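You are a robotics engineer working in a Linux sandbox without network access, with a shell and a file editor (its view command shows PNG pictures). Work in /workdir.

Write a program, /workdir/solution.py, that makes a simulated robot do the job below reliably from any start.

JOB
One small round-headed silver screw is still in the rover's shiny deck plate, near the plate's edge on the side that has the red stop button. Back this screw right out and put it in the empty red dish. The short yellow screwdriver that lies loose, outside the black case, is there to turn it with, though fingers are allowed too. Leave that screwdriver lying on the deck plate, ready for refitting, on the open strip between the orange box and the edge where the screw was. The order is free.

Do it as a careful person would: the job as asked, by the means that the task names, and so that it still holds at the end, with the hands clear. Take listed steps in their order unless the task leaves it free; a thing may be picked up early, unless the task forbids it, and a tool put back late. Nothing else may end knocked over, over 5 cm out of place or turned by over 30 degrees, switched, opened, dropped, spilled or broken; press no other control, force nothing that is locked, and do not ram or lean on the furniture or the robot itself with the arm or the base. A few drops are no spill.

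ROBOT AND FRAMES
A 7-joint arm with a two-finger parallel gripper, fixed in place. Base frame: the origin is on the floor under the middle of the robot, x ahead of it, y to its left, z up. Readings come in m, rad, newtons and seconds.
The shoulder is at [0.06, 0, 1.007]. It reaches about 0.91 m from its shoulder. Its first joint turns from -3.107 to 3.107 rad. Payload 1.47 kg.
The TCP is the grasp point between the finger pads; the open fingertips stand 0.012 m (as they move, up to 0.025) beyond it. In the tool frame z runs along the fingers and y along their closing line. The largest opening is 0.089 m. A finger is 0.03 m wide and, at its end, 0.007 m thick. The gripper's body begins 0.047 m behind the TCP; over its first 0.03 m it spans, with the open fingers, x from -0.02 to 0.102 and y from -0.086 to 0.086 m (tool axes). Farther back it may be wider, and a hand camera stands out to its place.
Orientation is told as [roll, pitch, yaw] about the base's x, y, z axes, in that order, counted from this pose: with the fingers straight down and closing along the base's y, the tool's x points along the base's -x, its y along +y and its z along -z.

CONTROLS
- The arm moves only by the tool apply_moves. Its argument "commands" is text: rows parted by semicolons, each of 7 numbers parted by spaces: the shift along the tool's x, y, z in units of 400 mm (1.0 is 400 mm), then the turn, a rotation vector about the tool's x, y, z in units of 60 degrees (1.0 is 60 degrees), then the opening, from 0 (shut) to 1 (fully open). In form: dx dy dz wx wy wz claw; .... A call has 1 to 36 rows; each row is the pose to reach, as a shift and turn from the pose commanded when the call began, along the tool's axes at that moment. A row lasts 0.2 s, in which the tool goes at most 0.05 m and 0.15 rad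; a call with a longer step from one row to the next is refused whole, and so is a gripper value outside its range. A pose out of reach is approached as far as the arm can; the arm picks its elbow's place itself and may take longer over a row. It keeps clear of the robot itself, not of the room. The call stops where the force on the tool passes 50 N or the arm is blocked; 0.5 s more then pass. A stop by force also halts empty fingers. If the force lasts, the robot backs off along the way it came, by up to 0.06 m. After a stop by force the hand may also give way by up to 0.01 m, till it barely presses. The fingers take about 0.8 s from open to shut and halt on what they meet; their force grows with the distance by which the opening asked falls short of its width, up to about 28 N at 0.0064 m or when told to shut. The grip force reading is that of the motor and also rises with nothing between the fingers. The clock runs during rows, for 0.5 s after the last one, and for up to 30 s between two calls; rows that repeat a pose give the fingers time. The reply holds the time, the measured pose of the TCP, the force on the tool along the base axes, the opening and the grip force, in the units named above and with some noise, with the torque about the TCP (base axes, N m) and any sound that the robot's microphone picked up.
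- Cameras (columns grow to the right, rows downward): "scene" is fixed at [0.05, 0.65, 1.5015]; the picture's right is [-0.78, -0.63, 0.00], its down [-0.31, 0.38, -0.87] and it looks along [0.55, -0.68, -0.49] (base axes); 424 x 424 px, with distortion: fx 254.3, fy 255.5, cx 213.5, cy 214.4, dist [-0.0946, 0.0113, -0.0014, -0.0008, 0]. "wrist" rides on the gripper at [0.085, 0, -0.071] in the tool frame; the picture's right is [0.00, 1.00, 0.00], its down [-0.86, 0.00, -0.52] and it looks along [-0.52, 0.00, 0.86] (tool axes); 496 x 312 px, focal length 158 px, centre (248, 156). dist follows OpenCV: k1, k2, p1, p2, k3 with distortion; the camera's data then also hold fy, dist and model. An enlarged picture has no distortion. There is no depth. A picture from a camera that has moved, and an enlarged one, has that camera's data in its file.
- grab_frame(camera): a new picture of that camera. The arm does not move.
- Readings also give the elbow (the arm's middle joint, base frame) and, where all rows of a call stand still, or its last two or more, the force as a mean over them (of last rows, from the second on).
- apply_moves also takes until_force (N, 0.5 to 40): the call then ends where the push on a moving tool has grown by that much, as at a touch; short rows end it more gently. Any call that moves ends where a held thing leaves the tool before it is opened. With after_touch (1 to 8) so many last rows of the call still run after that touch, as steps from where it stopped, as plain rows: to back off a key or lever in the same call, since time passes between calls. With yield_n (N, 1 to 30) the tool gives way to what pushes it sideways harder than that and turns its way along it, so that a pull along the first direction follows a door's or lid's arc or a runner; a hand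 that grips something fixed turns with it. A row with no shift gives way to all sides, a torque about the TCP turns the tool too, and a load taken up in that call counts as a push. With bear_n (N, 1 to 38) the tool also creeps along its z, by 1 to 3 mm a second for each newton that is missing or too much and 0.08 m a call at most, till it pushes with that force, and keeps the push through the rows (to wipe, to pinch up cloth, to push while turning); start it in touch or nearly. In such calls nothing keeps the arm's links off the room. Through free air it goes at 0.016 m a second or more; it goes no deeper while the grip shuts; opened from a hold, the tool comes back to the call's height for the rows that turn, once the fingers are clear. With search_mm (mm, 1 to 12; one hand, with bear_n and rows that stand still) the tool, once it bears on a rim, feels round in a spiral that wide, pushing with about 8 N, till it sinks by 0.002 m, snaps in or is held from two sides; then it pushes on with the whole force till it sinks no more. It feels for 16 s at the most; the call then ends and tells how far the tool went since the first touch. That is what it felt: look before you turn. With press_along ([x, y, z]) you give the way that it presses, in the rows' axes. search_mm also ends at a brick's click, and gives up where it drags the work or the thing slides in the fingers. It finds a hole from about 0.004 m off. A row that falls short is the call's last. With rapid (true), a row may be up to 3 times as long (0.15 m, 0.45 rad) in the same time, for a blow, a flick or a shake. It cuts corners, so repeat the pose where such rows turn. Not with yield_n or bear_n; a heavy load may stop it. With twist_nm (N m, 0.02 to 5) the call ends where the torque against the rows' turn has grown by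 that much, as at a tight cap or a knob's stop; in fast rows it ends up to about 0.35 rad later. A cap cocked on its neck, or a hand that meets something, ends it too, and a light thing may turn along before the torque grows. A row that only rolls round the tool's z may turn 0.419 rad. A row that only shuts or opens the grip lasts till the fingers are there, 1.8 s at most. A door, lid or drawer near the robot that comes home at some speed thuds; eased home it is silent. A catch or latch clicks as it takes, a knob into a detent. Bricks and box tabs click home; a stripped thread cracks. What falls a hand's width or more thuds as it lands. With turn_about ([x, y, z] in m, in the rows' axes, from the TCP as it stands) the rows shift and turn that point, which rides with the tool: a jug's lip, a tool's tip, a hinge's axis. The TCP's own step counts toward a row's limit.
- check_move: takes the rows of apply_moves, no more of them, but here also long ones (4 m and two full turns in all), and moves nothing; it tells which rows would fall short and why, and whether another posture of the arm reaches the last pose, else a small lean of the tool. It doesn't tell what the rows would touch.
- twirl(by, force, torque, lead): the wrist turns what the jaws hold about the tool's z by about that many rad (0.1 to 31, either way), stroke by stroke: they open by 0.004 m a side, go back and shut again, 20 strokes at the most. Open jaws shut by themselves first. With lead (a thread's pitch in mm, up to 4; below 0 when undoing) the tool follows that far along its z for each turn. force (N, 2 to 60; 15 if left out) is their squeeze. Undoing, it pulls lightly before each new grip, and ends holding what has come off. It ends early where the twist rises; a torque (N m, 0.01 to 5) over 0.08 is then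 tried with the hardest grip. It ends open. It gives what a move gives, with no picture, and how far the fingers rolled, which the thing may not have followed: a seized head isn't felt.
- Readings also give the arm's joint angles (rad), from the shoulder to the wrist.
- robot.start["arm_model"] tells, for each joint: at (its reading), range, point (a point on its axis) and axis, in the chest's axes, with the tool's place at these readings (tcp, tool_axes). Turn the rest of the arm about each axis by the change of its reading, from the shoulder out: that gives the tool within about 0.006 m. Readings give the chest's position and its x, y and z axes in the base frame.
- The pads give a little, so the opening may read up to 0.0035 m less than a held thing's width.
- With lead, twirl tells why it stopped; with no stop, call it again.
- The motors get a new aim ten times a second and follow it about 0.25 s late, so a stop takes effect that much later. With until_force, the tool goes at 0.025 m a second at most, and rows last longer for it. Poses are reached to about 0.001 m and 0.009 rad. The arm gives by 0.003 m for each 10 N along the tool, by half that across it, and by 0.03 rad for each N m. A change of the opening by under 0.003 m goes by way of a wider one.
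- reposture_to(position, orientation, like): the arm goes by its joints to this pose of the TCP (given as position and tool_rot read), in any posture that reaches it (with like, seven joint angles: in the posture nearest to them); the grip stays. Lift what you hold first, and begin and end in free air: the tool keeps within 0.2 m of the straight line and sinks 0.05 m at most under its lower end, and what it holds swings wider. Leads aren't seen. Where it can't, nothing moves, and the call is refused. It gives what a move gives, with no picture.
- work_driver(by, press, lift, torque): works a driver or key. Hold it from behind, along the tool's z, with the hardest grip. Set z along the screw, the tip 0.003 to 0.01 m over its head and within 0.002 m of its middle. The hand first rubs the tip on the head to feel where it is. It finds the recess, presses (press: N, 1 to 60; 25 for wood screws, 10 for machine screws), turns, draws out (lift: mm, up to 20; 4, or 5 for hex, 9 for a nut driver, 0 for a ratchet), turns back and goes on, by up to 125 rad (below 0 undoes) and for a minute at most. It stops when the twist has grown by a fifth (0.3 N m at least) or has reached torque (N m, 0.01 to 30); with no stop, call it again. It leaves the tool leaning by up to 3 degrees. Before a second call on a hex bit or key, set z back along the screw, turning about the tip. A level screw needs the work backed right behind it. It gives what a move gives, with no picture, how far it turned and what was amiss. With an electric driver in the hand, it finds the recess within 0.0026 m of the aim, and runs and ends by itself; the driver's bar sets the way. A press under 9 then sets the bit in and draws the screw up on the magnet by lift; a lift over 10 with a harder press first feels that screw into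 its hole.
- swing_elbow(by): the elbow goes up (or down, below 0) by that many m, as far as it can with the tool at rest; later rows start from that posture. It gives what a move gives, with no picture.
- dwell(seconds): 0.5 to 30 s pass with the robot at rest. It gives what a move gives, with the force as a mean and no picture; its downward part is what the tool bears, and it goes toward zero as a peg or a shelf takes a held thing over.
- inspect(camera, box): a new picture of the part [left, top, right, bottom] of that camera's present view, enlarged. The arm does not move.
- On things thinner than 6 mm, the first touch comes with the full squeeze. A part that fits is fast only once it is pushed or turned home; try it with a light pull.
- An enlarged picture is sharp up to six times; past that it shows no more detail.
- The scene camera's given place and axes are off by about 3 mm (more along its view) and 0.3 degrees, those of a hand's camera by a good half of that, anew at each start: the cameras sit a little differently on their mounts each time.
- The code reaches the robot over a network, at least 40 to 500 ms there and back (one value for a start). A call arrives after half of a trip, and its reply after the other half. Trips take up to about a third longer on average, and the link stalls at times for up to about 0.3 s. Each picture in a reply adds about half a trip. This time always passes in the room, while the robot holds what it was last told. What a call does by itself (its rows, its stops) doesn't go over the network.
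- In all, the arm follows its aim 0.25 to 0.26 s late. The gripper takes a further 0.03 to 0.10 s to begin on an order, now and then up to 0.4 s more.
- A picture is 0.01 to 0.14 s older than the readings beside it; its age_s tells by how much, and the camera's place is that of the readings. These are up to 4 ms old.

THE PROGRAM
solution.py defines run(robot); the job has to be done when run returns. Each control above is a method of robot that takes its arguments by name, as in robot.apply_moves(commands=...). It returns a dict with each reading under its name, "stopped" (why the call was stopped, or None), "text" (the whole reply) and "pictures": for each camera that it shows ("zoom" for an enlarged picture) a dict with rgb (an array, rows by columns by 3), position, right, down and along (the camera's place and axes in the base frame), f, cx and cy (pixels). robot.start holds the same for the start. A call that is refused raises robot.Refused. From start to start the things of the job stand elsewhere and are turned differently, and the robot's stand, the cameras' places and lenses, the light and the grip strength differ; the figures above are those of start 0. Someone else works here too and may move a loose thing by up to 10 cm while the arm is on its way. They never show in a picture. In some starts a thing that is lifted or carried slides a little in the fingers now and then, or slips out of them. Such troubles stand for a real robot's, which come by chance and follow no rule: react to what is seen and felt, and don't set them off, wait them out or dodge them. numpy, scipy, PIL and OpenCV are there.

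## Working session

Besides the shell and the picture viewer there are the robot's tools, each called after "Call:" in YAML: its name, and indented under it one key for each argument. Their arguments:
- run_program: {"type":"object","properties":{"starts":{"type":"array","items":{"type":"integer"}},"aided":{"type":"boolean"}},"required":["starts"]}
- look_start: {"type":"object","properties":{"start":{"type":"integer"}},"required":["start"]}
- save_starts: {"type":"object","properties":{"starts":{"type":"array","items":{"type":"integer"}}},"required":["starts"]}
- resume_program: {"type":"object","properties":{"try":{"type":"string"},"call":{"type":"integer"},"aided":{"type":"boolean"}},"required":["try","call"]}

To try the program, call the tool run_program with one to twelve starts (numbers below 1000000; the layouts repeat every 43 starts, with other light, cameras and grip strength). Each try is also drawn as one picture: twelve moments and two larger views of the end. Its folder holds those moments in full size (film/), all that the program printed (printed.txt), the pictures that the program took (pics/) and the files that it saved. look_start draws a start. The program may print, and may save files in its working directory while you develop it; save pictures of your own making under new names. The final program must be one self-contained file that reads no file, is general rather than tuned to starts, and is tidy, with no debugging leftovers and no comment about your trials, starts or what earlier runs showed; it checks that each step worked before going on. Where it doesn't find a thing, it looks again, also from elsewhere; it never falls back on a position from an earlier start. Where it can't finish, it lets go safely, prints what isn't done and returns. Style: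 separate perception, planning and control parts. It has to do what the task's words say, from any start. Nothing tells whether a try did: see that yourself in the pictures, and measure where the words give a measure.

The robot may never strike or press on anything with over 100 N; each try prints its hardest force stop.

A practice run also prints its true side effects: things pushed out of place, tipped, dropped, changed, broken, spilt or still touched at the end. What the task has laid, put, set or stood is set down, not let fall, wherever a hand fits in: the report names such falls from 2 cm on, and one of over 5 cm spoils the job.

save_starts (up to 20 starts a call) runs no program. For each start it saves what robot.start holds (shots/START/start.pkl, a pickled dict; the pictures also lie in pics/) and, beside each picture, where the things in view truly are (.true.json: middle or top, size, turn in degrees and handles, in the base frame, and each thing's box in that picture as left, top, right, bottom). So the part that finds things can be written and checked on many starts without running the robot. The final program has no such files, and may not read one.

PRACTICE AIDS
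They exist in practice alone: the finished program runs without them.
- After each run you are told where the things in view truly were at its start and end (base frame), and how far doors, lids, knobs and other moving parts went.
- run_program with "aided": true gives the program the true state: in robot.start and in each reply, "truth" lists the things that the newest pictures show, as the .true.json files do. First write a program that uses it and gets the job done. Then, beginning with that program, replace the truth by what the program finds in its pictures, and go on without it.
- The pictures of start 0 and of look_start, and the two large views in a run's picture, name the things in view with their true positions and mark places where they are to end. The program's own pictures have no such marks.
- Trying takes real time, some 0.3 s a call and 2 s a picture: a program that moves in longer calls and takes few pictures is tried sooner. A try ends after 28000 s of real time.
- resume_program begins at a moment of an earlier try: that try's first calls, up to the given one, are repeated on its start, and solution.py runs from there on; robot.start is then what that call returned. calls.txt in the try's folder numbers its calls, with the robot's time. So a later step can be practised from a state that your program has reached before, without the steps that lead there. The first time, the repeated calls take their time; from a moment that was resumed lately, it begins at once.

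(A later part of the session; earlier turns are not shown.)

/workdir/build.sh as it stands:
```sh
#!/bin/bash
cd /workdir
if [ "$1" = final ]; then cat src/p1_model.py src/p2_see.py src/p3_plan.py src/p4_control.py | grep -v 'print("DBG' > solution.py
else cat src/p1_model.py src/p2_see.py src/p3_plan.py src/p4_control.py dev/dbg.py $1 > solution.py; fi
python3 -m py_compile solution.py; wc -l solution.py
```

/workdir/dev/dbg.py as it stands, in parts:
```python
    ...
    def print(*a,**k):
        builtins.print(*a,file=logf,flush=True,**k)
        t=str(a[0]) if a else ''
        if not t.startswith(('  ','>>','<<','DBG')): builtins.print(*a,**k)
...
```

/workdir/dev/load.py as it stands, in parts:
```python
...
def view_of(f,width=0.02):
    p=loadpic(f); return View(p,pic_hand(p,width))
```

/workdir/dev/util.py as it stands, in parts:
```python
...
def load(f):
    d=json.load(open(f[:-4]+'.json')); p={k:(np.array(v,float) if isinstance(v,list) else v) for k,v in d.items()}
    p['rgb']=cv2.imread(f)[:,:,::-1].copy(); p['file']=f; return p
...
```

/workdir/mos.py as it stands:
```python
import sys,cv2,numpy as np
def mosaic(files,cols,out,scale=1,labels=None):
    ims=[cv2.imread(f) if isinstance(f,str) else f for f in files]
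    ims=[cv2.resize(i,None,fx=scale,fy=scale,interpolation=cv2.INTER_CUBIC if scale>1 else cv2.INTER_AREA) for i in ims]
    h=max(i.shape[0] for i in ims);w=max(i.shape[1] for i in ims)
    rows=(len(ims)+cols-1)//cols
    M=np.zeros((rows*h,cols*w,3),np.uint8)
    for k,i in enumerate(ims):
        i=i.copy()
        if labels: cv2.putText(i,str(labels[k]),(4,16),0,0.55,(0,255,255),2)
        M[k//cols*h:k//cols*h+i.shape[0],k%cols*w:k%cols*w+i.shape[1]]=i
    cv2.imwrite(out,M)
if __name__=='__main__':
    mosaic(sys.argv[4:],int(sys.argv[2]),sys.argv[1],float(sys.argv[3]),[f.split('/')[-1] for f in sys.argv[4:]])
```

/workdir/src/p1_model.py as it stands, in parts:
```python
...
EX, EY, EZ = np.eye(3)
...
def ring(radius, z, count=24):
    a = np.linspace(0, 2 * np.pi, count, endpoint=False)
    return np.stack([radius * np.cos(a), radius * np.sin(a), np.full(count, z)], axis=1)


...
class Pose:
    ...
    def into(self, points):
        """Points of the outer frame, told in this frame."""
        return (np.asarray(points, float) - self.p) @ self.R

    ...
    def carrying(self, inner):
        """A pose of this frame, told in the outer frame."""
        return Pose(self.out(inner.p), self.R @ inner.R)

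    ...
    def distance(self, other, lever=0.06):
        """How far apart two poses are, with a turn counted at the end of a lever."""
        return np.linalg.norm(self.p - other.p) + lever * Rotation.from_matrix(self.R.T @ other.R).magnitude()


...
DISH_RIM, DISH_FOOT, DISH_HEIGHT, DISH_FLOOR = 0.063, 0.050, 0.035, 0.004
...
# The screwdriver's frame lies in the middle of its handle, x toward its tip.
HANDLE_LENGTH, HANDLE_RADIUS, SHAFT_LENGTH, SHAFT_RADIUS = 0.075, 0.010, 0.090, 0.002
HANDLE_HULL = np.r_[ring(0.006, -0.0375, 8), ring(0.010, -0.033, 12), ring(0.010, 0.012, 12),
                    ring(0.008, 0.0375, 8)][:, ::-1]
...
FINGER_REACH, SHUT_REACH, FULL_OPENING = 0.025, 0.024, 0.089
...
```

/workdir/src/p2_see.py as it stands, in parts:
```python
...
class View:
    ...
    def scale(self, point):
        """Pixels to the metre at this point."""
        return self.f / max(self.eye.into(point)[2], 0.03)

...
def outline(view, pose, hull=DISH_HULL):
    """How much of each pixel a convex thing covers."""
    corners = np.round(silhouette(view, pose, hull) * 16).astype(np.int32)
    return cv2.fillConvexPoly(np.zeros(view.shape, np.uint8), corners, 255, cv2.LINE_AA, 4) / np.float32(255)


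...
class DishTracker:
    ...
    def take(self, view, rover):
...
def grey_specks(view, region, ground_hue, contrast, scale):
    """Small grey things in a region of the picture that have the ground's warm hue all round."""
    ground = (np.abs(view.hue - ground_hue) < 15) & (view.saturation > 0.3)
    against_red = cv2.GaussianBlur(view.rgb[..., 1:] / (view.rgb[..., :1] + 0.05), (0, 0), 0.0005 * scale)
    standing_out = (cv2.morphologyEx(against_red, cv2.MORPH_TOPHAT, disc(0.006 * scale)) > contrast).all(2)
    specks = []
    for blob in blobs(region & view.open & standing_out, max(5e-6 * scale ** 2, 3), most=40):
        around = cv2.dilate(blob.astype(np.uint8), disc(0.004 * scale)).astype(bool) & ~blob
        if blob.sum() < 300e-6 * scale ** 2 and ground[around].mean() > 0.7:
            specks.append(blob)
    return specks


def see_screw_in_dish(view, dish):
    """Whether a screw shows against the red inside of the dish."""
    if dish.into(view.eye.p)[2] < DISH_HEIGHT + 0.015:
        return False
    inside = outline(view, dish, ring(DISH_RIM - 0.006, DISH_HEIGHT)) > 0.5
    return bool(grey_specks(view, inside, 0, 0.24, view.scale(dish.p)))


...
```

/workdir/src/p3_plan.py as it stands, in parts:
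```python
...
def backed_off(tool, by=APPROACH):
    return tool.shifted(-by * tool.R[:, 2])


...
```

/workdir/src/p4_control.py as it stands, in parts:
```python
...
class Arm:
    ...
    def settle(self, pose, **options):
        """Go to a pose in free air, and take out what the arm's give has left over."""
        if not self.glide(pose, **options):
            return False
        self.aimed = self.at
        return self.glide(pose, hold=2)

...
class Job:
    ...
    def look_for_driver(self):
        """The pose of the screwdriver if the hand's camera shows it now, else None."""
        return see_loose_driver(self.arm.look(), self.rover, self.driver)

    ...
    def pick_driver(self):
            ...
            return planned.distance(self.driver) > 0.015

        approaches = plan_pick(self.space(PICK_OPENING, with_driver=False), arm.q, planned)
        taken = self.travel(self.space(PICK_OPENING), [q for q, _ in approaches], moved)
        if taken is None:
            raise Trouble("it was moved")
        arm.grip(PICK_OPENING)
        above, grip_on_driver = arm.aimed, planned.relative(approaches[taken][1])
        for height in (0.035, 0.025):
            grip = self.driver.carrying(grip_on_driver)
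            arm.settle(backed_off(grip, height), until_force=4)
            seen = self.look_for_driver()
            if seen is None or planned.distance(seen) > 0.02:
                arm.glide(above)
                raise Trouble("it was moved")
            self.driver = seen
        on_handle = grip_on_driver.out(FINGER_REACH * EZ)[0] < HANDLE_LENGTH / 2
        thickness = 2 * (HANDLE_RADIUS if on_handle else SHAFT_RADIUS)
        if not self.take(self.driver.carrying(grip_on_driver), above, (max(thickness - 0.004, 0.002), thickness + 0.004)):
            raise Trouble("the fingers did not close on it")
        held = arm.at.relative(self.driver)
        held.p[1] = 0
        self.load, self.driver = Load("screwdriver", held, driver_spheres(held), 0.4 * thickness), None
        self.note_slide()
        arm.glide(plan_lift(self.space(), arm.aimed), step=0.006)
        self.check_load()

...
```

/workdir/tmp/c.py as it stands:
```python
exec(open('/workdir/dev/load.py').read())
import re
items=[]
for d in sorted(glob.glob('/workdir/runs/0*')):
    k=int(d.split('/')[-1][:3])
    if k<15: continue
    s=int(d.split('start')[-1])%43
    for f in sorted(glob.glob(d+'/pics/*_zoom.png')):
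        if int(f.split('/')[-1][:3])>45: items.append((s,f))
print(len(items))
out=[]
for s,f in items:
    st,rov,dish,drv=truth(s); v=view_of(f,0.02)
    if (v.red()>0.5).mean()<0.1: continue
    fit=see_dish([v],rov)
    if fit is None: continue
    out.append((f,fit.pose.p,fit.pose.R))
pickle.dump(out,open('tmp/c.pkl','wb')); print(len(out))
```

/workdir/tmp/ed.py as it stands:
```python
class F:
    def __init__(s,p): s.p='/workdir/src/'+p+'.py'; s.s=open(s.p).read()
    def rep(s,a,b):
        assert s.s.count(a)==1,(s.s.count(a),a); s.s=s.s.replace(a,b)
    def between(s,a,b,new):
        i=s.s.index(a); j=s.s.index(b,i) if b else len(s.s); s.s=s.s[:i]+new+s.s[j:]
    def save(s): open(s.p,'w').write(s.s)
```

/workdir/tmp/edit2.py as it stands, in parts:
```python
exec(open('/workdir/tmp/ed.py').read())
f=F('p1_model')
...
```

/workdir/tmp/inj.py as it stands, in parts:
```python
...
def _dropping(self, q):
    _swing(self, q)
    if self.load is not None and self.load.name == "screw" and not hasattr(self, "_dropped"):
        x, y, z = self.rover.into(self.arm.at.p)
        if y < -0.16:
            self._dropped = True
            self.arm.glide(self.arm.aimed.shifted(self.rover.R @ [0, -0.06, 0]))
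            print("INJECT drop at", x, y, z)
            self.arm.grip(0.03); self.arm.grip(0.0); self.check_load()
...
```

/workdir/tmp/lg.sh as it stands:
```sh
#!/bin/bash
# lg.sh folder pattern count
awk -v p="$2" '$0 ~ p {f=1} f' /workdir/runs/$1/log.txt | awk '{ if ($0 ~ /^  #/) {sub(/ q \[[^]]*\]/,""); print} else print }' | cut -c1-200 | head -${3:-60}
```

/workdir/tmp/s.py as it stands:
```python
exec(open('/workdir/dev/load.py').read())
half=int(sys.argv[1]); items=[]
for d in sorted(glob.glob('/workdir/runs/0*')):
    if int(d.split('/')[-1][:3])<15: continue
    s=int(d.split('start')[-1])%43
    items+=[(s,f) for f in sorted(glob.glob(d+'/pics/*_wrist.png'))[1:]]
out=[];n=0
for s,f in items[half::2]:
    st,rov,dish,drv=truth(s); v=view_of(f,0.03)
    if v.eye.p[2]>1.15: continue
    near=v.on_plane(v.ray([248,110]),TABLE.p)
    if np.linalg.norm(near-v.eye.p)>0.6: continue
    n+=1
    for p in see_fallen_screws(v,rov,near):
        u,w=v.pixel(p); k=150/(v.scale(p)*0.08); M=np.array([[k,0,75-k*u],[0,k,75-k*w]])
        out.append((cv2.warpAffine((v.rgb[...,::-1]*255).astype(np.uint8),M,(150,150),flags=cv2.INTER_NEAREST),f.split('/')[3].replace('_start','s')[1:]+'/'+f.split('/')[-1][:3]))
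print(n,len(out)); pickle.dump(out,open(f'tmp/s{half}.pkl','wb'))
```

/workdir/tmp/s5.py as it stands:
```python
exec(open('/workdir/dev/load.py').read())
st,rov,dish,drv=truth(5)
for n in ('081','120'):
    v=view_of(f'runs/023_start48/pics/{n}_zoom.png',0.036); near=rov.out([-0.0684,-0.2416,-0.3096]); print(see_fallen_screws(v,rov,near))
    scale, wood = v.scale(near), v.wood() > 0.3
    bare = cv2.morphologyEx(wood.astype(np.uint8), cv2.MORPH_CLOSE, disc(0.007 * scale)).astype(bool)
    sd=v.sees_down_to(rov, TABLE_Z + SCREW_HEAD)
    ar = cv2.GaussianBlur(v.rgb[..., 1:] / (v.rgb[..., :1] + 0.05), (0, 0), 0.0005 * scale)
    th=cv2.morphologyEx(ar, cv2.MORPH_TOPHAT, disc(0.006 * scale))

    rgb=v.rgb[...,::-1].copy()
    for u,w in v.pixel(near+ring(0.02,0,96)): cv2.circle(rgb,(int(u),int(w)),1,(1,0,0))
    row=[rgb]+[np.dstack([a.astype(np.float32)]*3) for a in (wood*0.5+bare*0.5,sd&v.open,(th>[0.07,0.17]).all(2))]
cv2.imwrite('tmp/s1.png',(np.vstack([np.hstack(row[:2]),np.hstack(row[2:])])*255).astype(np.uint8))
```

```bash
cd /workdir && for s in 48 52 58; do echo == $s; tmp/lg.sh 024_start$s INJECT 300 | grep "TRUE\|fallen\|close\|>> [pfsl][ieca]\|slide\|laid\|trouble\|inspect" | cut -c1-170 | head -42; done; tmp/lg.sh 024_start52 ">> move_driver" 24; tmp/lg.sh 024_start48 ">> take" 200 | grep -A30 "^>> take$" | head -40
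```

```text
== 48
      TRUE deck screw [-0.155 -0.191 -0.318] yaw 28 tilt 90
trouble: it slipped out of the fingers
>> screw_shows_in_dish
  #57 inspect
  #60 inspect
  #63 inspect
  #66 inspect
  #71 inspect
>> fetch_fallen_screw
DBG fallen [array([-0.1513, -0.1911, -0.3173])]
>> pick_screw
trouble: there is no clear way for the arm
DBG fallen [array([-0.1568, -0.1857, -0.3179])]
>> pick_screw
trouble: there is no clear way for the arm
DBG fallen []
DBG fallen []
DBG fallen []
DBG fallen []
DBG fallen []
trouble: it slipped out of the fingers and was not found again within reach
>> let_go
>> pick_driver
      TRUE short cros [-0.148 -0.336 -0.306] yaw -175 tilt 4
DBG slide 0.0006773243480444066 [0.0618 0.     0.0391] 0.0048
      TRUE short cros [-0.15  -0.336 -0.277] yaw -175 tilt 4
>> lay_driver
      TRUE short cros [-0.229 -0.324 -0.131] yaw -160 tilt 17
      TRUE short cros [-0.246 -0.281 -0.039] yaw -155 tilt 29
      TRUE short cros [-0.284 -0.054  0.141] yaw -130 tilt 61
      TRUE short cros [-0.287 -0.006  0.238] yaw -120 tilt 69
      TRUE short cros [-0.289  0.004  0.305] yaw -100 tilt 71
      TRUE short cros [-0.121 -0.056  0.204] yaw -1 tilt 32
      TRUE short cros [-0.06  -0.048  0.09 ] yaw -1 tilt 17
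      TRUE short cros [-0.041 -0.037  0.039] yaw -1 tilt 13
      TRUE short cros [-0.042 -0.037  0.039] yaw -1 tilt 13
DBG slide 0.002041855363793615 [0.0618 0.     0.0391] 0.0048
      TRUE short cros [-0.036 -0.025  0.021] yaw -1 tilt 13
      TRUE short cros [-0.035 -0.024  0.016] yaw -1 tilt 13
      TRUE short cros [-0.036 -0.025  0.01 ] yaw -1 tilt 12
DBG laid [ 0.0002 -0.0001 -0.0004] [-0.2584  0.1129 -0.9594]
      TRUE short cros [-0.037 -0.026  0.009] yaw -1 tilt 12
== 52
      TRUE deck screw [-0.02  -0.229 -0.307] yaw 27 tilt 90
      TRUE deck screw [-0.019 -0.228 -0.307] yaw 27 tilt 90
trouble: it slipped out of the fingers
>> screw_shows_in_dish
  #59 inspect
  #62 inspect
>> pick_driver
trouble: it was moved
DBG trouble it was moved
>> let_go
>> pick_driver
trouble: it was moved
DBG trouble it was moved
>> let_go
>> pick_driver
trouble: it was moved
DBG trouble it was moved
>> let_go
>> pick_driver
trouble: it was moved
DBG trouble it was moved
>> let_go
>> pick_driver
trouble: it was moved
DBG trouble it was moved
>> let_go
>> pick_driver
trouble: it was moved
DBG trouble it was moved
>> let_go
>> pick_driver
trouble: it was moved
DBG trouble it was moved
>> let_go
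>> pick_driver
trouble: it was moved
DBG trouble it was moved
>> let_go
>> let_go
== 58
      TRUE deck screw [-0.034  0.027 -0.318] yaw 58 tilt 86
      TRUE deck screw [-0.039  0.034 -0.318] yaw 122 tilt 90
trouble: it slipped out of the fingers
>> screw_shows_in_dish
  #59 inspect
  #62 inspect
  #65 inspect
  #68 inspect
  #73 inspect
>> fetch_fallen_screw
DBG fallen [array([-0.0417,  0.0262, -0.3184])]
>> pick_screw
trouble: there is no clear way for the arm
DBG fallen [array([-0.0391,  0.0363, -0.3187])]
>> pick_screw
trouble: there is no clear way for the arm
DBG fallen [array([-0.0405,  0.0276, -0.3184])]
>> pick_screw
trouble: there is no clear way for the arm
DBG fallen []
DBG fallen []
DBG fallen []
DBG fallen []
trouble: it slipped out of the fingers and was not found again within reach
>> let_go
>> pick_driver
trouble: it was moved
DBG trouble it was moved
>> let_go
>> pick_driver
trouble: it was moved
DBG trouble it was moved
>> let_go
>> pick_driver
trouble: it was moved
DBG trouble it was moved
>> let_go
>> pick_driver
trouble: it was moved
DBG trouble it was moved
>> let_go
>> pick_driver
>> move_driver
>> pick_driver
  #63 repos t=123.8 [-0.0443 -0.2777 -0.183 ] F [-0.2, 1.1, 0.3] w 0.0 dq 0.03  
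  #64 grab_fr
  #65 repos t=125.7 [-0.0512 -0.2859 -0.2374] F [0.4, 0.0, -0.3] w 0.0 dq 0.06  
  #66 grab_fr
  #67 repos t=127.0 [-0.0849 -0.2766 -0.2367] F [-0.7, 0.8, -0.2] w 0.0 dq 0.05  
  #68 grab_fr
  #69 apply t=129.1 [-0.0845 -0.2766 -0.2365] F [0.9, -0.4, -0.1] w 0.0359   
  #70 apply t=130.3 [-0.0841 -0.283  -0.2513] F [0.4, -0.2, 0.7] w 0.0359   
  #71 apply t=131.5 [-0.0852 -0.2835 -0.251 ] F [-0.7, -0.2, -0.2] w 0.0359   
  #72 grab_fr
  #73 apply t=133.1 [-0.0848 -0.277  -0.2362] F [-0.4, 1.2, -0.3] w 0.0359   
trouble: it was moved
DBG trouble it was moved
>> let_go
  #74 apply t=134.3 [-0.0847 -0.2768 -0.2361] F [-0.5, 0.1, 0.6] w 0.0359   
  #75 grab_fr
>> look_from [-0.05, -0.33, -0.03] [-0.05, -0.14, -0.32]
  #76 repos t=137.4 [-0.0457 -0.2791 -0.2044] F [-0.8, 0.0, 0.2] w 0.0359 dq 0.04  
  #77 repos t=139.7 [-0.1051 -0.2741 -0.1097] F [1.0, 0.1, -0.1] w 0.0359 dq 0.01  
  #78 repos t=140.6 [-0.113  -0.2782 -0.107 ] F [-0.2, -0.2, 0.6] w 0.0359 dq 0.01  
  #79 dwell t=141.7 [-0.1129 -0.2781 -0.1071] F [-0.3, -0.4, 0.9] w 0.0359   
  #80 grab_fr
```

```bash
cd /workdir && ls runs/024_start52/pics | grep zoom.png | tail -2; python3 mos.py tmp/z.png 2 1.0 $(ls runs/024_start52/pics/*zoom.png | tail -2); tmp/lg.sh 024_start52 ">> put_screw" 30 | grep DBG
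```

```text
077_zoom.png
080_zoom.png
```

View /workdir/tmp/z.png

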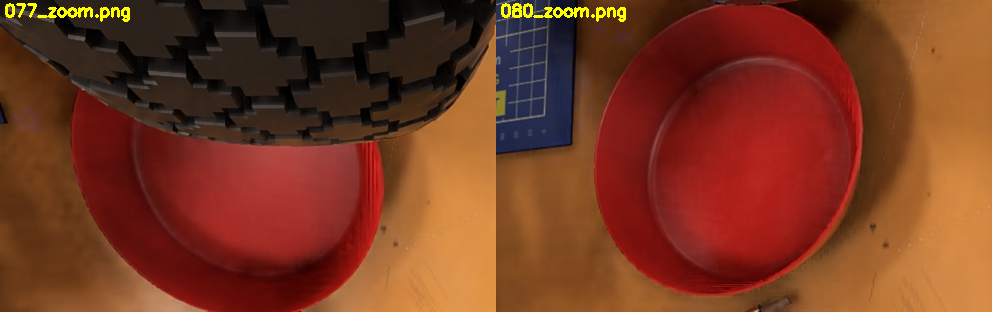

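```bash
cd /workdir && sed -i 's/if k<15: continue/if k<24: continue/; s/tmp\/c.pkl/tmp\/c24.pkl/' tmp/c.py && OMP_NUM_THREADS=1 timeout 300 python3 tmp/c.py && cat > tmp/c3.py <<'E'
exec(open('/workdir/dev/load.py').read())
rows=[]
for f,p,R in pickle.load(open('tmp/c.pkl','rb'))+pickle.load(open('tmp/c24.pkl','rb')):
    v=view_of(f,0.02); dish=Pose(p,R); scale=v.scale(p)
    if dish.into(v.eye.p)[2] < DISH_HEIGHT + 0.015: continue
    inside = (outline(v, dish, ring(DISH_RIM - 0.006, DISH_HEIGHT)) > 0.5)
    r=[]
    for th in (0.16,0.2,0.24,0.28,0.32):
        b=grey_specks(v,inside,0,th,scale)
        r.append(max([cv2.distanceTransform(x.astype(np.uint8),cv2.DIST_L2,3).max()/scale*1000 for x in b],default=0))
    print(f.split('/')[3][1:],f.split('/')[-1][:3],np.round(r,1))
E
timeout 300 python3 tmp/c3.py
```

```text
12
11
15_start15 079 [2.1 1.2 0.  0.  0. ]
15_start16 081 [3.4 3.4 3.  3.  3. ]
15_start17 078 [3.4 3.2 3.  3.  2.7]
15_start18 076 [3.2 3.  3.  2.8 2.7]
15_start4 076 [3.  2.1 1.2 0.9 0. ]
15_start5 073 [3.5 3.  3.  2.9 2.4]
15_start7 077 [4.7 4.6 4.3 4.3 4.3]
15_start8 079 [3.8 3.5 3.4 3.2 2.9]
15_start9 078 [2.9 2.5 2.5 2.3 2.3]
20_start0 095 [1.8 1.3 1.1 0.7 0. ]
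20_start2 112 [0.9 0.5 0.  0.  0. ]
20_start3 112 [0 0 0 0 0]
20_start3 115 [1.3 0.  0.  0.  0. ]
20_start3 118 [0.7 0.  0.  0.  0. ]
20_start8 092 [2.3 2.3 2.3 2.2 1.9]
21_start10 121 [3.3 3.1 2.9 2.6 2.4]
21_start11 115 [2.6 2.4 2.2 2.  2. ]
21_start14 103 [1.8 1.8 1.4 1.4 0. ]
22_start11 114 [2.7 2.5 2.5 2.3 2. ]
22_start47 097 [3.1 3.1 2.9 2.6 2.6]
22_start48 084 [2.  1.8 1.8 1.8 1.6]
22_start62 087 [2.2 2.  1.8 1.8 1.4]
23_start44 119 [0.7 0.  0.  0.  0. ]
23_start44 124 [0 0 0 0 0]
23_start44 127 [1.1 0.  0.  0.  0. ]
23_start48 133 [0.9 0.  0.  0.  0. ]
23_start50 116 [1.3 0.7 0.  0.  0. ]
24_start48 073 [0 0 0 0 0]
24_start48 076 [0 0 0 0 0]
24_start48 080 [0 0 0 0 0]
24_start48 083 [0 0 0 0 0]
24_start52 077 [0.7 0.  0.  0.  0. ]
24_start52 080 [1.4 0.9 0.5 0.  0. ]
24_start58 076 [1.1 0.  0.  0.  0. ]
24_start58 079 [1.1 0.7 0.  0.  0. ]
24_start58 083 [0.9 0.5 0.  0.  0. ]
24_start58 086 [0 0 0 0 0]
24_start58 092 [0 0 0 0 0]
```

```bash
cd /workdir && cat > tmp/e.py <<'E'
exec(open('/workdir/tmp/ed.py').read())
f=F('p2_see')
f.rep("max(5e-6 * scale ** 2, 3), most=40):","3, most=40):")
f.rep("""        if blob.sum() < 300e-6 * scale ** 2 and ground[around].mean() > 0.7:
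""","""        thickness = 2 * cv2.distanceTransform(blob.astype(np.uint8), cv2.DIST_L2, 3).max() / scale
        if thickness > 0.0019 and blob.sum() < 300e-6 * scale ** 2 and ground[around].mean() > 0.7:
""")
f.rep("inside, 0, 0.24,","inside, 0, 0.22,")
f.save()
f=F('p1_model'); f.rep("0.090, 0.002\n","0.090, 0.0025\n"); f.save()
f=F('p4_control')
f.rep("""        for height in (0.035, 0.025):
            grip = self.driver.carrying(grip_on_driver)
            arm.settle(backed_off(grip, height), until_force=4)
            seen = self.look_for_driver()
            if seen is None or planned.distance(seen) > 0.02:
""","""        on_handle = grip_on_driver.out(FINGER_REACH * EZ)[0] < HANDLE_LENGTH / 2
        for height in (0.035, 0.025):
            arm.settle(backed_off(self.driver.carrying(grip_on_driver), height), until_force=4)
            seen = self.look_for_driver() or (None if on_handle else self.driver)
            if seen is None or planned.distance(seen) > 0.02:
""")
f.rep("""        on_handle = grip_on_driver.out(FINGER_REACH * EZ)[0] < HANDLE_LENGTH / 2
        thickness = 2 * (HANDLE_RADIUS if on_handle else SHAFT_RADIUS)
        if not self.take(self.driver.carrying(grip_on_driver), above, (max(thickness - 0.004, 0.002), thickness + 0.004)):
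""","""        thickness = 2 * (HANDLE_RADIUS if on_handle else SHAFT_RADIUS)
        if not self.take(self.driver.carrying(grip_on_driver), above, (thickness - 0.004, thickness + 0.004)):
""")
f.save()
E
python3 tmp/e.py; timeout 300 python3 tmp/c3.py | awk '{print $1,$2,$3,$4,$5}' | tr '\n' ';'; sed -i 's/see_fallen_screws(v,rov,near)/see_fallen_screws(v,rov,near,None)/' tmp/s5.py tmp/s.py; timeout 100 python3 tmp/s5.py
sed -i 's/\[0, -0.06, 0\]/[-0.07 - x, -0.29 - y, -0.2 - z]/' tmp/inj.py; sed -i 's/^            self.arm.glide(self.arm.aimed.shifted(self.rover.R @ .*/            sp = self.space(); self.travel(sp, plan_setting_down(sp, self.arm.q, -EZ))/' tmp/inj.py; ./build.sh tmp/inj.py; cat tmp/inj.py
```

```text
15_start15 079 [2.1 1.2 0.;15_start16 081 [3.4 3.4 3.;15_start17 078 [3.4 3.2 3.;15_start18 076 [3.2 3. 3.;15_start4 076 [3. 2.1 1.2;15_start5 073 [3.5 3. 3.;15_start7 077 [4.7 4.6 4.3;15_start8 079 [3.8 3.5 3.4;15_start9 078 [2.9 2.5 2.5;20_start0 095 [1.8 1.3 1.1;20_start2 112 [0 0 0;20_start3 112 [0 0 0;20_start3 115 [1.3 0. 0.;20_start3 118 [0 0 0;20_start8 092 [2.3 2.3 2.3;21_start10 121 [3.3 3.1 2.9;21_start11 115 [2.6 2.4 2.2;21_start14 103 [1.8 1.8 1.4;22_start11 114 [2.7 2.5 2.5;22_start47 097 [3.1 3.1 2.9;22_start48 084 [2. 1.8 1.8;22_start62 087 [2.2 2. 1.8;23_start44 119 [0 0 0;23_start44 124 [0 0 0;23_start44 127 [1.1 0. 0.;23_start48 133 [0 0 0;23_start50 116 [1.3 0. 0.;24_start48 073 [0 0 0;24_start48 076 [0 0 0;24_start48 080 [0 0 0;24_start48 083 [0 0 0;24_start52 077 [0 0 0;24_start52 080 [1.4 0. 0.;24_start58 076 [1.1 0. 0.;24_start58 079 [1.1 0. 0.;24_start58 083 [0 0 0;24_start58 086 [0 0 0;24_start58 092 [0 0 0;[array([0.4858, 0.1656, 0.7545])]
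[array([0.4857, 0.1656, 0.7545])]
1953 solution.py

# ---- development only: drop the screw on the way, once; take the driver by its shaft ----
_swing = Job.swing
def _dropping(self, q):
    _swing(self, q)
    if self.load is not None and self.load.name == "screw" and not hasattr(self, "_dropped"):
        x, y, z = self.rover.into(self.arm.at.p)
        if y < -0.16:
            self._dropped = True
            sp = self.space(); self.travel(sp, plan_setting_down(sp, self.arm.q, -EZ))
            print("INJECT drop at", x, y, z)
            self.arm.grip(0.03); self.arm.grip(0.0); self.check_load()
Job.swing = _dropping
_go = grip_options
def grip_options(space, driver, along, leans):
    return _go(space, driver, 0.065 if along < 0 and space.rover.p[0] > 0.7 else 0.1 if along < 0 else along, [0, 9, -9])
```

Call:
run_program:
  starts: [48,52,58]
  aided: true

```text
start 48: the program ran to its end; ended at 274 s after 161 calls; force stops 0; side effects: none; picture: runs/025_start48/film.png
truly, at the start (base frame, m): red parts dish middle [0.587, 0.138, 0.767], turned 101.0 degrees; short cross screwdriver middle [0.39, 0.249, 0.76], turned 96.0 degrees; rover deck top [0.716, 0.081, 1.068], turned -90.0 degrees; red stop button middle [0.702, -0.021, 1.138], slid to 0.0 (shut 0.0, open 0.006); helix antenna middle [0.745, 0.133, 1.324], turned -90.0 degrees; rear port wheel middle [0.469, -0.097, 0.878], turned to -4.7 degrees (shut 0.0, open 360.0)
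truly, at the end (base frame, m): deck screw middle [0.558, 0.118, 0.758], turned 140.0 degrees; red parts dish middle [0.587, 0.138, 0.767], turned 101.0 degrees; short cross screwdriver middle [0.692, 0.116, 1.078], turned -89.0 degrees; rover deck top [0.716, 0.082, 1.068], turned -90.0 degrees; red stop button middle [0.702, -0.02, 1.138], slid to 0.0 (shut 0.0, open 0.006); helix antenna middle [0.745, 0.133, 1.324], turned -90.0 degrees; orange box lid middle [0.888, 0.035, 1.187], turned to 5.8 degrees (shut 6.0, open 118.0); battery pack middle [0.9, 0.025, 1.108], turned -90.0 degrees; rover middle [0.823, 0.101, 1.053], turned -90.0 degrees; camera head middle [0.871, 0.27, 1.228], turned to -0.0 degrees (shut 0.0, open 50.0); whip aerial middle [0.976, 0.195, 1.304], turned -90.0 degrees; helix antenna middle [1.02, 0.143, 1.337], turned -90.0 degrees; rear port wheel middle [0.469, -0.097, 0.878], turned to -4.4 degrees (shut 0.0, open 360.0)
truly, parts that move: red stop button slides from 0 (shut) to 6 (open) mm: 0 at the start, 0 to 0 on the way, 0 at the end; rear port wheel turns from 0 (shut) to 360 (open) degrees: -4.7 at the start, -4.7 to -4.4 on the way, -4.4 at the end; orange box lid turns from 6 (shut) to 118 (open) degrees: 5.8 at the start, 5.8 to 5.8 on the way, 5.8 at the end; camera head turns from 0 (shut) to 50 (open) degrees: -0 at the start, -0 to -0 on the way, -0 at the end; battery isolator knob turns from 0 (shut) to 90 (open) degrees: 90 at the start, 90 to 90 on the way, 90 at the end; front port wheel turns from 0 (shut) to 360 (open) degrees: 2.3 at the start, 2.3 to 2.6 on the way, 2.6 at the end; camera wing knob turns from -90 (shut) to 0 (open) degrees: -0 at the start, -0 to -0 on the way, -0 at the end
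INJECT drop at -0.08147256388460344 -0.18069976399051021 -0.07402359656011988
trouble: it slipped out of the fingers
trouble: it was moved

start 52: the program ran to its end; ended at 319 s after 162 calls; force stops 0; side effects: none; picture: runs/025_start52/film.png
truly, at the start (base frame, m): red parts dish middle [0.503, 0.156, 0.767], turned -103.0 degrees; short cross screwdriver middle [0.405, 0.231, 0.76], turned -142.0 degrees; rover deck top [0.626, 0.317, 1.068], turned -45.0 degrees
truly, at the end (base frame, m): deck screw middle [0.384, 0.151, 0.754], turned 176.0 degrees; red parts dish middle [0.503, 0.156, 0.767], turned -103.0 degrees; short cross screwdriver middle [0.589, 0.322, 1.078], turned -45.0 degrees; rover deck top [0.625, 0.317, 1.068], turned -45.0 degrees; helix antenna middle [0.609, 0.374, 1.324], turned -45.0 degrees; red stop button middle [0.687, 0.235, 1.138], slid to 0.0 (shut 0.0, open 0.006); camera wing knob middle [0.607, 0.497, 1.236], turned to -0.0 degrees (shut -90.0, open 0.0); black cable loop middle [0.712, 0.45, 1.184], slid to -0.0 (shut 0.0, open 0.018); orange box lid middle [0.779, 0.405, 1.187], turned to 5.8 degrees (shut 6.0, open 118.0); camera head middle [0.602, 0.56, 1.228], turned to -0.0 degrees (shut 0.0, open 50.0); battery pack middle [0.795, 0.407, 1.108], turned -45.0 degrees; rover middle [0.687, 0.406, 1.053], turned -45.0 degrees; rear port wheel middle [0.577, 0.016, 0.878], turned to -4.4 degrees (shut 0.0, open 360.0)
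truly, parts that move: red stop button slides from 0 (shut) to 6 (open) mm: 0 at the start, 0 to 0 on the way, 0 at the end; orange box lid turns from 6 (shut) to 118 (open) degrees: 5.8 at the start, 5.8 to 5.8 on the way, 5.8 at the end; black cable loop slides from 0 (shut) to 18 (open) mm: -0 at the start, -0 to -0 on the way, -0 at the end; camera wing knob turns from -90 (shut) to 0 (open) degrees: -0 at the start, -0 to -0 on the way, -0 at the end; camera head turns from 0 (shut) to 50 (open) degrees: -0 at the start, -0 to -0 on the way, -0 at the end; battery isolator knob turns from 0 (shut) to 90 (open) degrees: 90 at the start, 90 to 90 on the way, 90 at the end; front port wheel turns from 0 (shut) to 360 (open) degrees: 2.3 at the start, 2.3 to 2.6 on the way, 2.6 at the end; rear port wheel turns from 0 (shut) to 360 (open) degrees: -4.7 at the start, -4.7 to -4.4 on the way, -4.4 at the end
INJECT drop at 0.014882459155809796 -0.23179158572098638 -0.0643674387973469
trouble: it slipped out of the fingers
trouble: there is no clear way for the arm
trouble: there is no clear way for the arm
trouble: it slipped out of the fingers and was not found again within reach
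Not done: the screw is not in the dish (it slipped out of the fingers and was not found again within reach).
trouble: it was moved

start 58: the program ran to its end; ended at 400 s after 239 calls; force stops 0; side effects: none; picture: runs/025_start58/film.png
truly, at the start (base frame, m): red parts dish middle [0.499, 0.051, 0.767], turned 124.0 degrees; short cross screwdriver middle [0.35, 0.162, 0.76], turned -90.0 degrees; rover deck top [0.666, 0.071, 1.067], turned -89.0 degrees; front port wheel middle [0.467, 0.359, 0.878], turned to -1.6 degrees (shut 0.0, open 360.0); helix antenna middle [0.695, 0.123, 1.324], turned -89.0 degrees
truly, at the end (base frame, m): deck screw middle [0.501, 0.053, 0.758], turned -160.0 degrees; red parts dish middle [0.499, 0.051, 0.767], turned 124.0 degrees; short cross screwdriver middle [0.644, 0.1, 1.078], turned 110.0 degrees; rover deck top [0.666, 0.071, 1.067], turned -89.0 degrees; helix antenna middle [0.695, 0.122, 1.324], turned -89.0 degrees; red stop button middle [0.652, -0.032, 1.137], slid to 0.0 (shut 0.0, open 0.006); camera wing knob middle [0.78, 0.212, 1.236], turned to -0.0 degrees (shut -90.0, open 0.0); black cable loop middle [0.821, 0.104, 1.183], slid to -0.0 (shut 0.0, open 0.018); camera head middle [0.82, 0.26, 1.228], turned to -0.0 degrees (shut 0.0, open 50.0); orange box lid middle [0.838, 0.025, 1.187], turned to 5.8 degrees (shut 6.0, open 118.0); rover middle [0.773, 0.091, 1.053], turned -89.0 degrees; battery pack middle [0.85, 0.015, 1.107], turned -89.0 degrees; whip aerial middle [0.926, 0.185, 1.304], turned -89.0 degrees; front port wheel middle [0.467, 0.359, 0.878], turned to -1.8 degrees (shut 0.0, open 360.0); helix antenna middle [0.97, 0.134, 1.337], turned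 -89.0 degrees; rear port wheel middle [0.42, -0.109, 0.878], turned to -3.6 degrees (shut 0.0, open 360.0)
truly, parts that move: front port wheel turns from 0 (shut) to 360 (open) degrees: -1.6 at the start, -1.8 to -1.6 on the way, -1.8 at the end; red stop button slides from 0 (shut) to 6 (open) mm: 0 at the start, 0 to 0 on the way, 0 at the end; orange box lid turns from 6 (shut) to 118 (open) degrees: 5.8 at the start, 5.8 to 5.8 on the way, 5.8 at the end; black cable loop slides from 0 (shut) to 18 (open) mm: -0 at the start, -0 to -0 on the way, -0 at the end; camera head turns from 0 (shut) to 50 (open) degrees: -0 at the start, -0 to -0 on the way, -0 at the end; rear port wheel turns from 0 (shut) to 360 (open) degrees: -3.4 at the start, -3.6 to -3.4 on the way, -3.6 at the end; battery isolator knob turns from 0 (shut) to 90 (open) degrees: 90 at the start, 90 to 90 on the way, 90 at the end; mouse scroll wheel turns from 0 (shut) to 360 (open) degrees: 0 at the start, 0 to 0 on the way, 0 at the end
INJECT drop at -0.09204848363226627 -0.1860277516885063 -0.030708437896612855
trouble: it slipped out of the fingers
trouble: it was moved
trouble: there is no clear way for the arm
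trouble: it slipped out of the fingers
```

```bash
cd /workdir; for s in 48 52 58; do echo == $s; tmp/lg.sh 025_start$s INJECT 400 | grep "TRUE\|fallen\|close\|>> [pfslt][ieca]\|slide\|laid\|trouble\|drop\|stopped" | grep -v "DBG trouble\|let_go" | cut -c1-170 | head -62; done
```

```text
== 48
INJECT drop at -0.08147256388460344 -0.18069976399051021 -0.07402359656011988
      TRUE deck screw [-0.05  -0.246 -0.302] yaw -170 tilt 0
trouble: it slipped out of the fingers
>> screw_shows_in_dish
>> fetch_fallen_screw
DBG fallen [array([-0.0469, -0.2388, -0.3083])]
>> pick_screw
DBG close [array([-0.0434, -0.2335, -0.3082]), array([-0.0474, -0.2447, -0.308 ])]
>> take (0.003, 0.026)
  #94 apply t=174.8 [-0.0449 -0.233  -0.2881] F [-0.2, -1.0, 0.3] w 0.0361  stopped in row 11: the force on the tool changed by as much as was ask 
      TRUE deck screw [-0.048 -0.246 -0.3  ] yaw -170 tilt 1
      TRUE deck screw [-0.056 -0.25  -0.263] yaw 178 tilt 1
      TRUE deck screw [-0.027 -0.193 -0.254] yaw -162 tilt 24
      TRUE deck screw [-0.031 -0.15  -0.271] yaw -147 tilt 33
      TRUE deck screw [-0.03  -0.15  -0.271] yaw -147 tilt 33
      TRUE deck screw [-0.031 -0.145 -0.269] yaw -115 tilt 28
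  #108 apply t=194.3 [-0.0394 -0.148  -0.2745] F [-0.6, 0.7, 0.2] w 0.0086  stopped in row 9: the force on the tool changed by as much as was aske 
      TRUE deck screw [-0.03  -0.148 -0.3  ] yaw -123 tilt 23
      TRUE deck screw [-0.03  -0.148 -0.297] yaw -124 tilt 23
DBG drop (array([-0.0027, -0.001 ,  0.0244]), np.float64(0.016))
      TRUE deck screw [-0.016 -0.17  -0.305] yaw -130 tilt 90
>> screw_shows_in_dish
>> pick_driver
>> take (0.001, 0.009000000000000001)
      TRUE short cros [-0.147 -0.338 -0.306] yaw -175 tilt 0
DBG slide -0.00016775894962145556 [0.0645 0.     0.0208] 0.0047
      TRUE short cros [-0.15  -0.336 -0.276] yaw -174 tilt 0
>> lay_driver
      TRUE short cros [-0.344 -0.339 -0.146] yaw -173 tilt 33
      TRUE short cros [-0.421 -0.264 -0.001] yaw 177 tilt 61
      TRUE short cros [-0.41  -0.171  0.102] yaw 144 tilt 76
      TRUE short cros [-0.348 -0.094  0.189] yaw 54 tilt 84
      TRUE short cros [-0.169 -0.031  0.257] yaw 17 tilt 74
      TRUE short cros [-0.07  -0.042  0.178] yaw 9 tilt 46
      TRUE short cros [-0.051 -0.049  0.081] yaw 1 tilt 24
      TRUE short cros [-0.042 -0.038  0.041] yaw 0 tilt 21
DBG slide -0.0005168043505240905 [0.0645 0.     0.0208] 0.0047
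      TRUE short cros [-0.036 -0.024  0.022] yaw 0 tilt 21
  #146 apply t=255.3 [-0.0119 -0.0298  0.0322] F [0.0, 0.1, -0.8] w 0.0047  stopped in row 13: the force on the tool changed by as much as was ask 
      TRUE short cros [-0.037 -0.024  0.011] yaw 0 tilt 21
DBG laid [-0.0006  0.      0.0021] [-0.0014  0.2589 -0.9659]
      TRUE short cros [-0.036 -0.023  0.012] yaw 0 tilt 21
      TRUE short cros [-0.036 -0.024  0.008] yaw 1 tilt 25
>> pick_driver
trouble: it was moved
== 52
INJECT drop at 0.014882459155809796 -0.23179158572098638 -0.0643674387973469
      TRUE deck screw [-0.054 -0.241 -0.309] yaw -83 tilt 90 | short cros [-0.079 -0.229 -0.306] yaw -97 tilt 23
trouble: it slipped out of the fingers
>> screw_shows_in_dish
>> fetch_fallen_screw
DBG fallen []
DBG fallen [array([-0.1871,  0.0551, -0.3298])]
>> pick_screw
trouble: there is no clear way for the arm
DBG fallen []
DBG fallen [array([-0.2843, -0.0019, -0.3343])]
>> pick_screw
trouble: there is no clear way for the arm
DBG fallen []
DBG fallen []
DBG fallen [array([-0.0506, -0.2401, -0.3084])]
>> pick_screw
DBG close []
trouble: it slipped out of the fingers and was not found again within reach
>> pick_driver
>> take (0.001, 0.009000000000000001)
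      TRUE deck screw [-0.033 -0.301 -0.305] yaw -139 tilt 90
      TRUE short cros [-0.078 -0.229 -0.306] yaw -96 tilt 23
DBG slide 0.0 [0.0983 0.     0.0198] 0.0049
      TRUE short cros [-0.07  -0.218 -0.277] yaw -96 tilt 24
>> lay_driver
      TRUE short cros [-0.029 -0.24  -0.13 ] yaw -82 tilt 29
      TRUE short cros [ 0.039 -0.228 -0.021] yaw -81 tilt 37
      TRUE short cros [-0.047 -0.043  0.073] yaw -9 tilt 47
      TRUE short cros [-0.043 -0.033  0.032] yaw -2 tilt 44
      TRUE short cros [-0.041 -0.033  0.033] yaw -2 tilt 44
DBG slide 0.0 [0.0983 0.     0.0198] 0.0049
      TRUE short cros [-0.028 -0.025  0.018] yaw -1 tilt 42
  #150 apply t=299.1 [ 0.023  -0.0282  0.0268] F [0.2, 0.0, 1.2] w 0.0049  stopped in row 18: the force on the tool changed by as much as was ask 
      TRUE short cros [-0.03  -0.025  0.009] yaw -1 tilt 44
DBG laid [-0.0007 -0.0004 -0.0028] [-0.0016  0.1219 -0.9925]
      TRUE short cros [-0.03  -0.025  0.01 ] yaw 0 tilt 44
      TRUE short cros [-0.03  -0.022  0.009] yaw 0 tilt 25
>> pick_driver
trouble: it was moved
== 58
INJECT drop at -0.09204848363226627 -0.1860277516885063 -0.030708437896612855
      TRUE deck screw [ 0.022 -0.27  -0.302] yaw -19 tilt 90
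      TRUE short cros [ 0.001 -0.333 -0.296] yaw -1 tilt 23
trouble: it slipped out of the fingers
>> screw_shows_in_dish
>> fetch_fallen_screw
DBG fallen [array([ 0.028 , -0.2752, -0.3015])]
>> pick_screw
DBG close [array([ 0.0312, -0.2698, -0.3014])]
>> take (0.003, 0.026)
  #85 apply t=153.9 [ 0.0196 -0.2729 -0.277 ] F [0.4, -1.0, 0.7] w 0.0359  stopped in row 10: the force on the tool changed by as much as was ask 
      TRUE deck screw [ 0.021 -0.273 -0.301] yaw -51 tilt 92
      TRUE deck screw [ 0.002 -0.288 -0.259] yaw -51 tilt 92
      TRUE deck screw [ 0.009 -0.197 -0.25 ] yaw -78 tilt 89
      TRUE deck screw [ 0.029 -0.184 -0.255] yaw -86 tilt 89
      TRUE deck screw [ 0.035 -0.181 -0.29 ] yaw -82 tilt 89
DBG drop (array([-0.0002,  0.002 ,  0.0172]), np.float64(0.009000000000000001))
      TRUE deck screw [ 0.036 -0.178 -0.3  ] yaw -71 tilt 90
>> screw_shows_in_dish
>> pick_driver
trouble: it was moved
>> pick_driver
>> take (0.001, 0.009000000000000001)
  #117 apply t=202.3 [ 0.0481 -0.3336 -0.2726] F [0.0, -0.6, 0.5] w 0.036  stopped in row 9: the force on the tool changed by as much as was aske 
      TRUE short cros [ 0.001 -0.334 -0.296] yaw -1 tilt 23
DBG slide 0.0 [ 0.0876  0.     -0.0279] 0.0047
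      TRUE short cros [-0.016 -0.329 -0.266] yaw -1 tilt 23
>> lay_driver
      TRUE short cros [-0.16  -0.278 -0.084] yaw 16 tilt 40
      TRUE short cros [-0.053 -0.043  0.078] yaw -3 tilt 53
      TRUE short cros [-0.038 -0.035  0.033] yaw -4 tilt 48
      TRUE short cros [-0.039 -0.035  0.032] yaw -4 tilt 48
      TRUE short cros [-0.039 -0.035  0.032] yaw -4 tilt 49
DBG slide 0.031037462814707005 [ 0.0876  0.     -0.0279] 0.0047
trouble: there is no clear way for the arm
      TRUE short cros [-0.105 -0.117  0.038] yaw 3 tilt 54
      TRUE short cros [-0.1   -0.276 -0.147] yaw 14 tilt 42
      TRUE short cros [-0.102 -0.327 -0.27 ] yaw 20 tilt 36
  #130 apply t=231.7 [-0.0573 -0.3104 -0.2793] F [-0.6, 0.3, 0.3] w 0.0047  stopped in row 18: the force on the tool changed by as much as was ask 
      TRUE short cros [-0.101 -0.328 -0.302] yaw 20 tilt 34
      TRUE short cros [-0.101 -0.327 -0.301] yaw 20 tilt 35
      TRUE short cros [-0.102 -0.326 -0.303] yaw 19 tilt 23
>> pick_driver
>> take (0.001, 0.009000000000000001)
      TRUE short cros [-0.103 -0.323 -0.303] yaw 20 tilt 23
DBG slide 0.038249105697812875 [-0.095   0.     -0.0022] 0.0051
      TRUE short cros [-0.102 -0.325 -0.303] yaw 19 tilt 23
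trouble: it slipped out of the fingers
>> pick_driver
>> take (0.001, 0.009000000000000001)
      TRUE short cros [-0.102 -0.323 -0.303] yaw 19 tilt 22
DBG slide 0.0380784717923523 [-0.0968  0.     -0.002 ] 0.0046
      TRUE short cros [-0.104 -0.321 -0.276] yaw 18 tilt 18
>> lay_driver
      TRUE short cros [-0.09  -0.248 -0.118] yaw 13 tilt 22
      TRUE short cros [-0.127 -0.123  0.02 ] yaw 5 tilt 37
      TRUE short cros [-0.103 -0.042  0.06 ] yaw -1 tilt 44
      TRUE short cros [-0.082 -0.03   0.038] yaw -3 tilt 42
      TRUE short cros [-0.082 -0.03   0.037] yaw -3 tilt 42
DBG slide 0.0022440388865097153 [-0.06    0.0001  0.0077] 0.0046
      TRUE short cros [-0.069 -0.022  0.019] yaw -3 tilt 42
  #200 apply t=338.6 [-0.0194 -0.036   0.0299] F [-0.4, 0.5, 0.1] w 0.0046  stopped in row 14: the force on the tool changed by as much as was ask 
```

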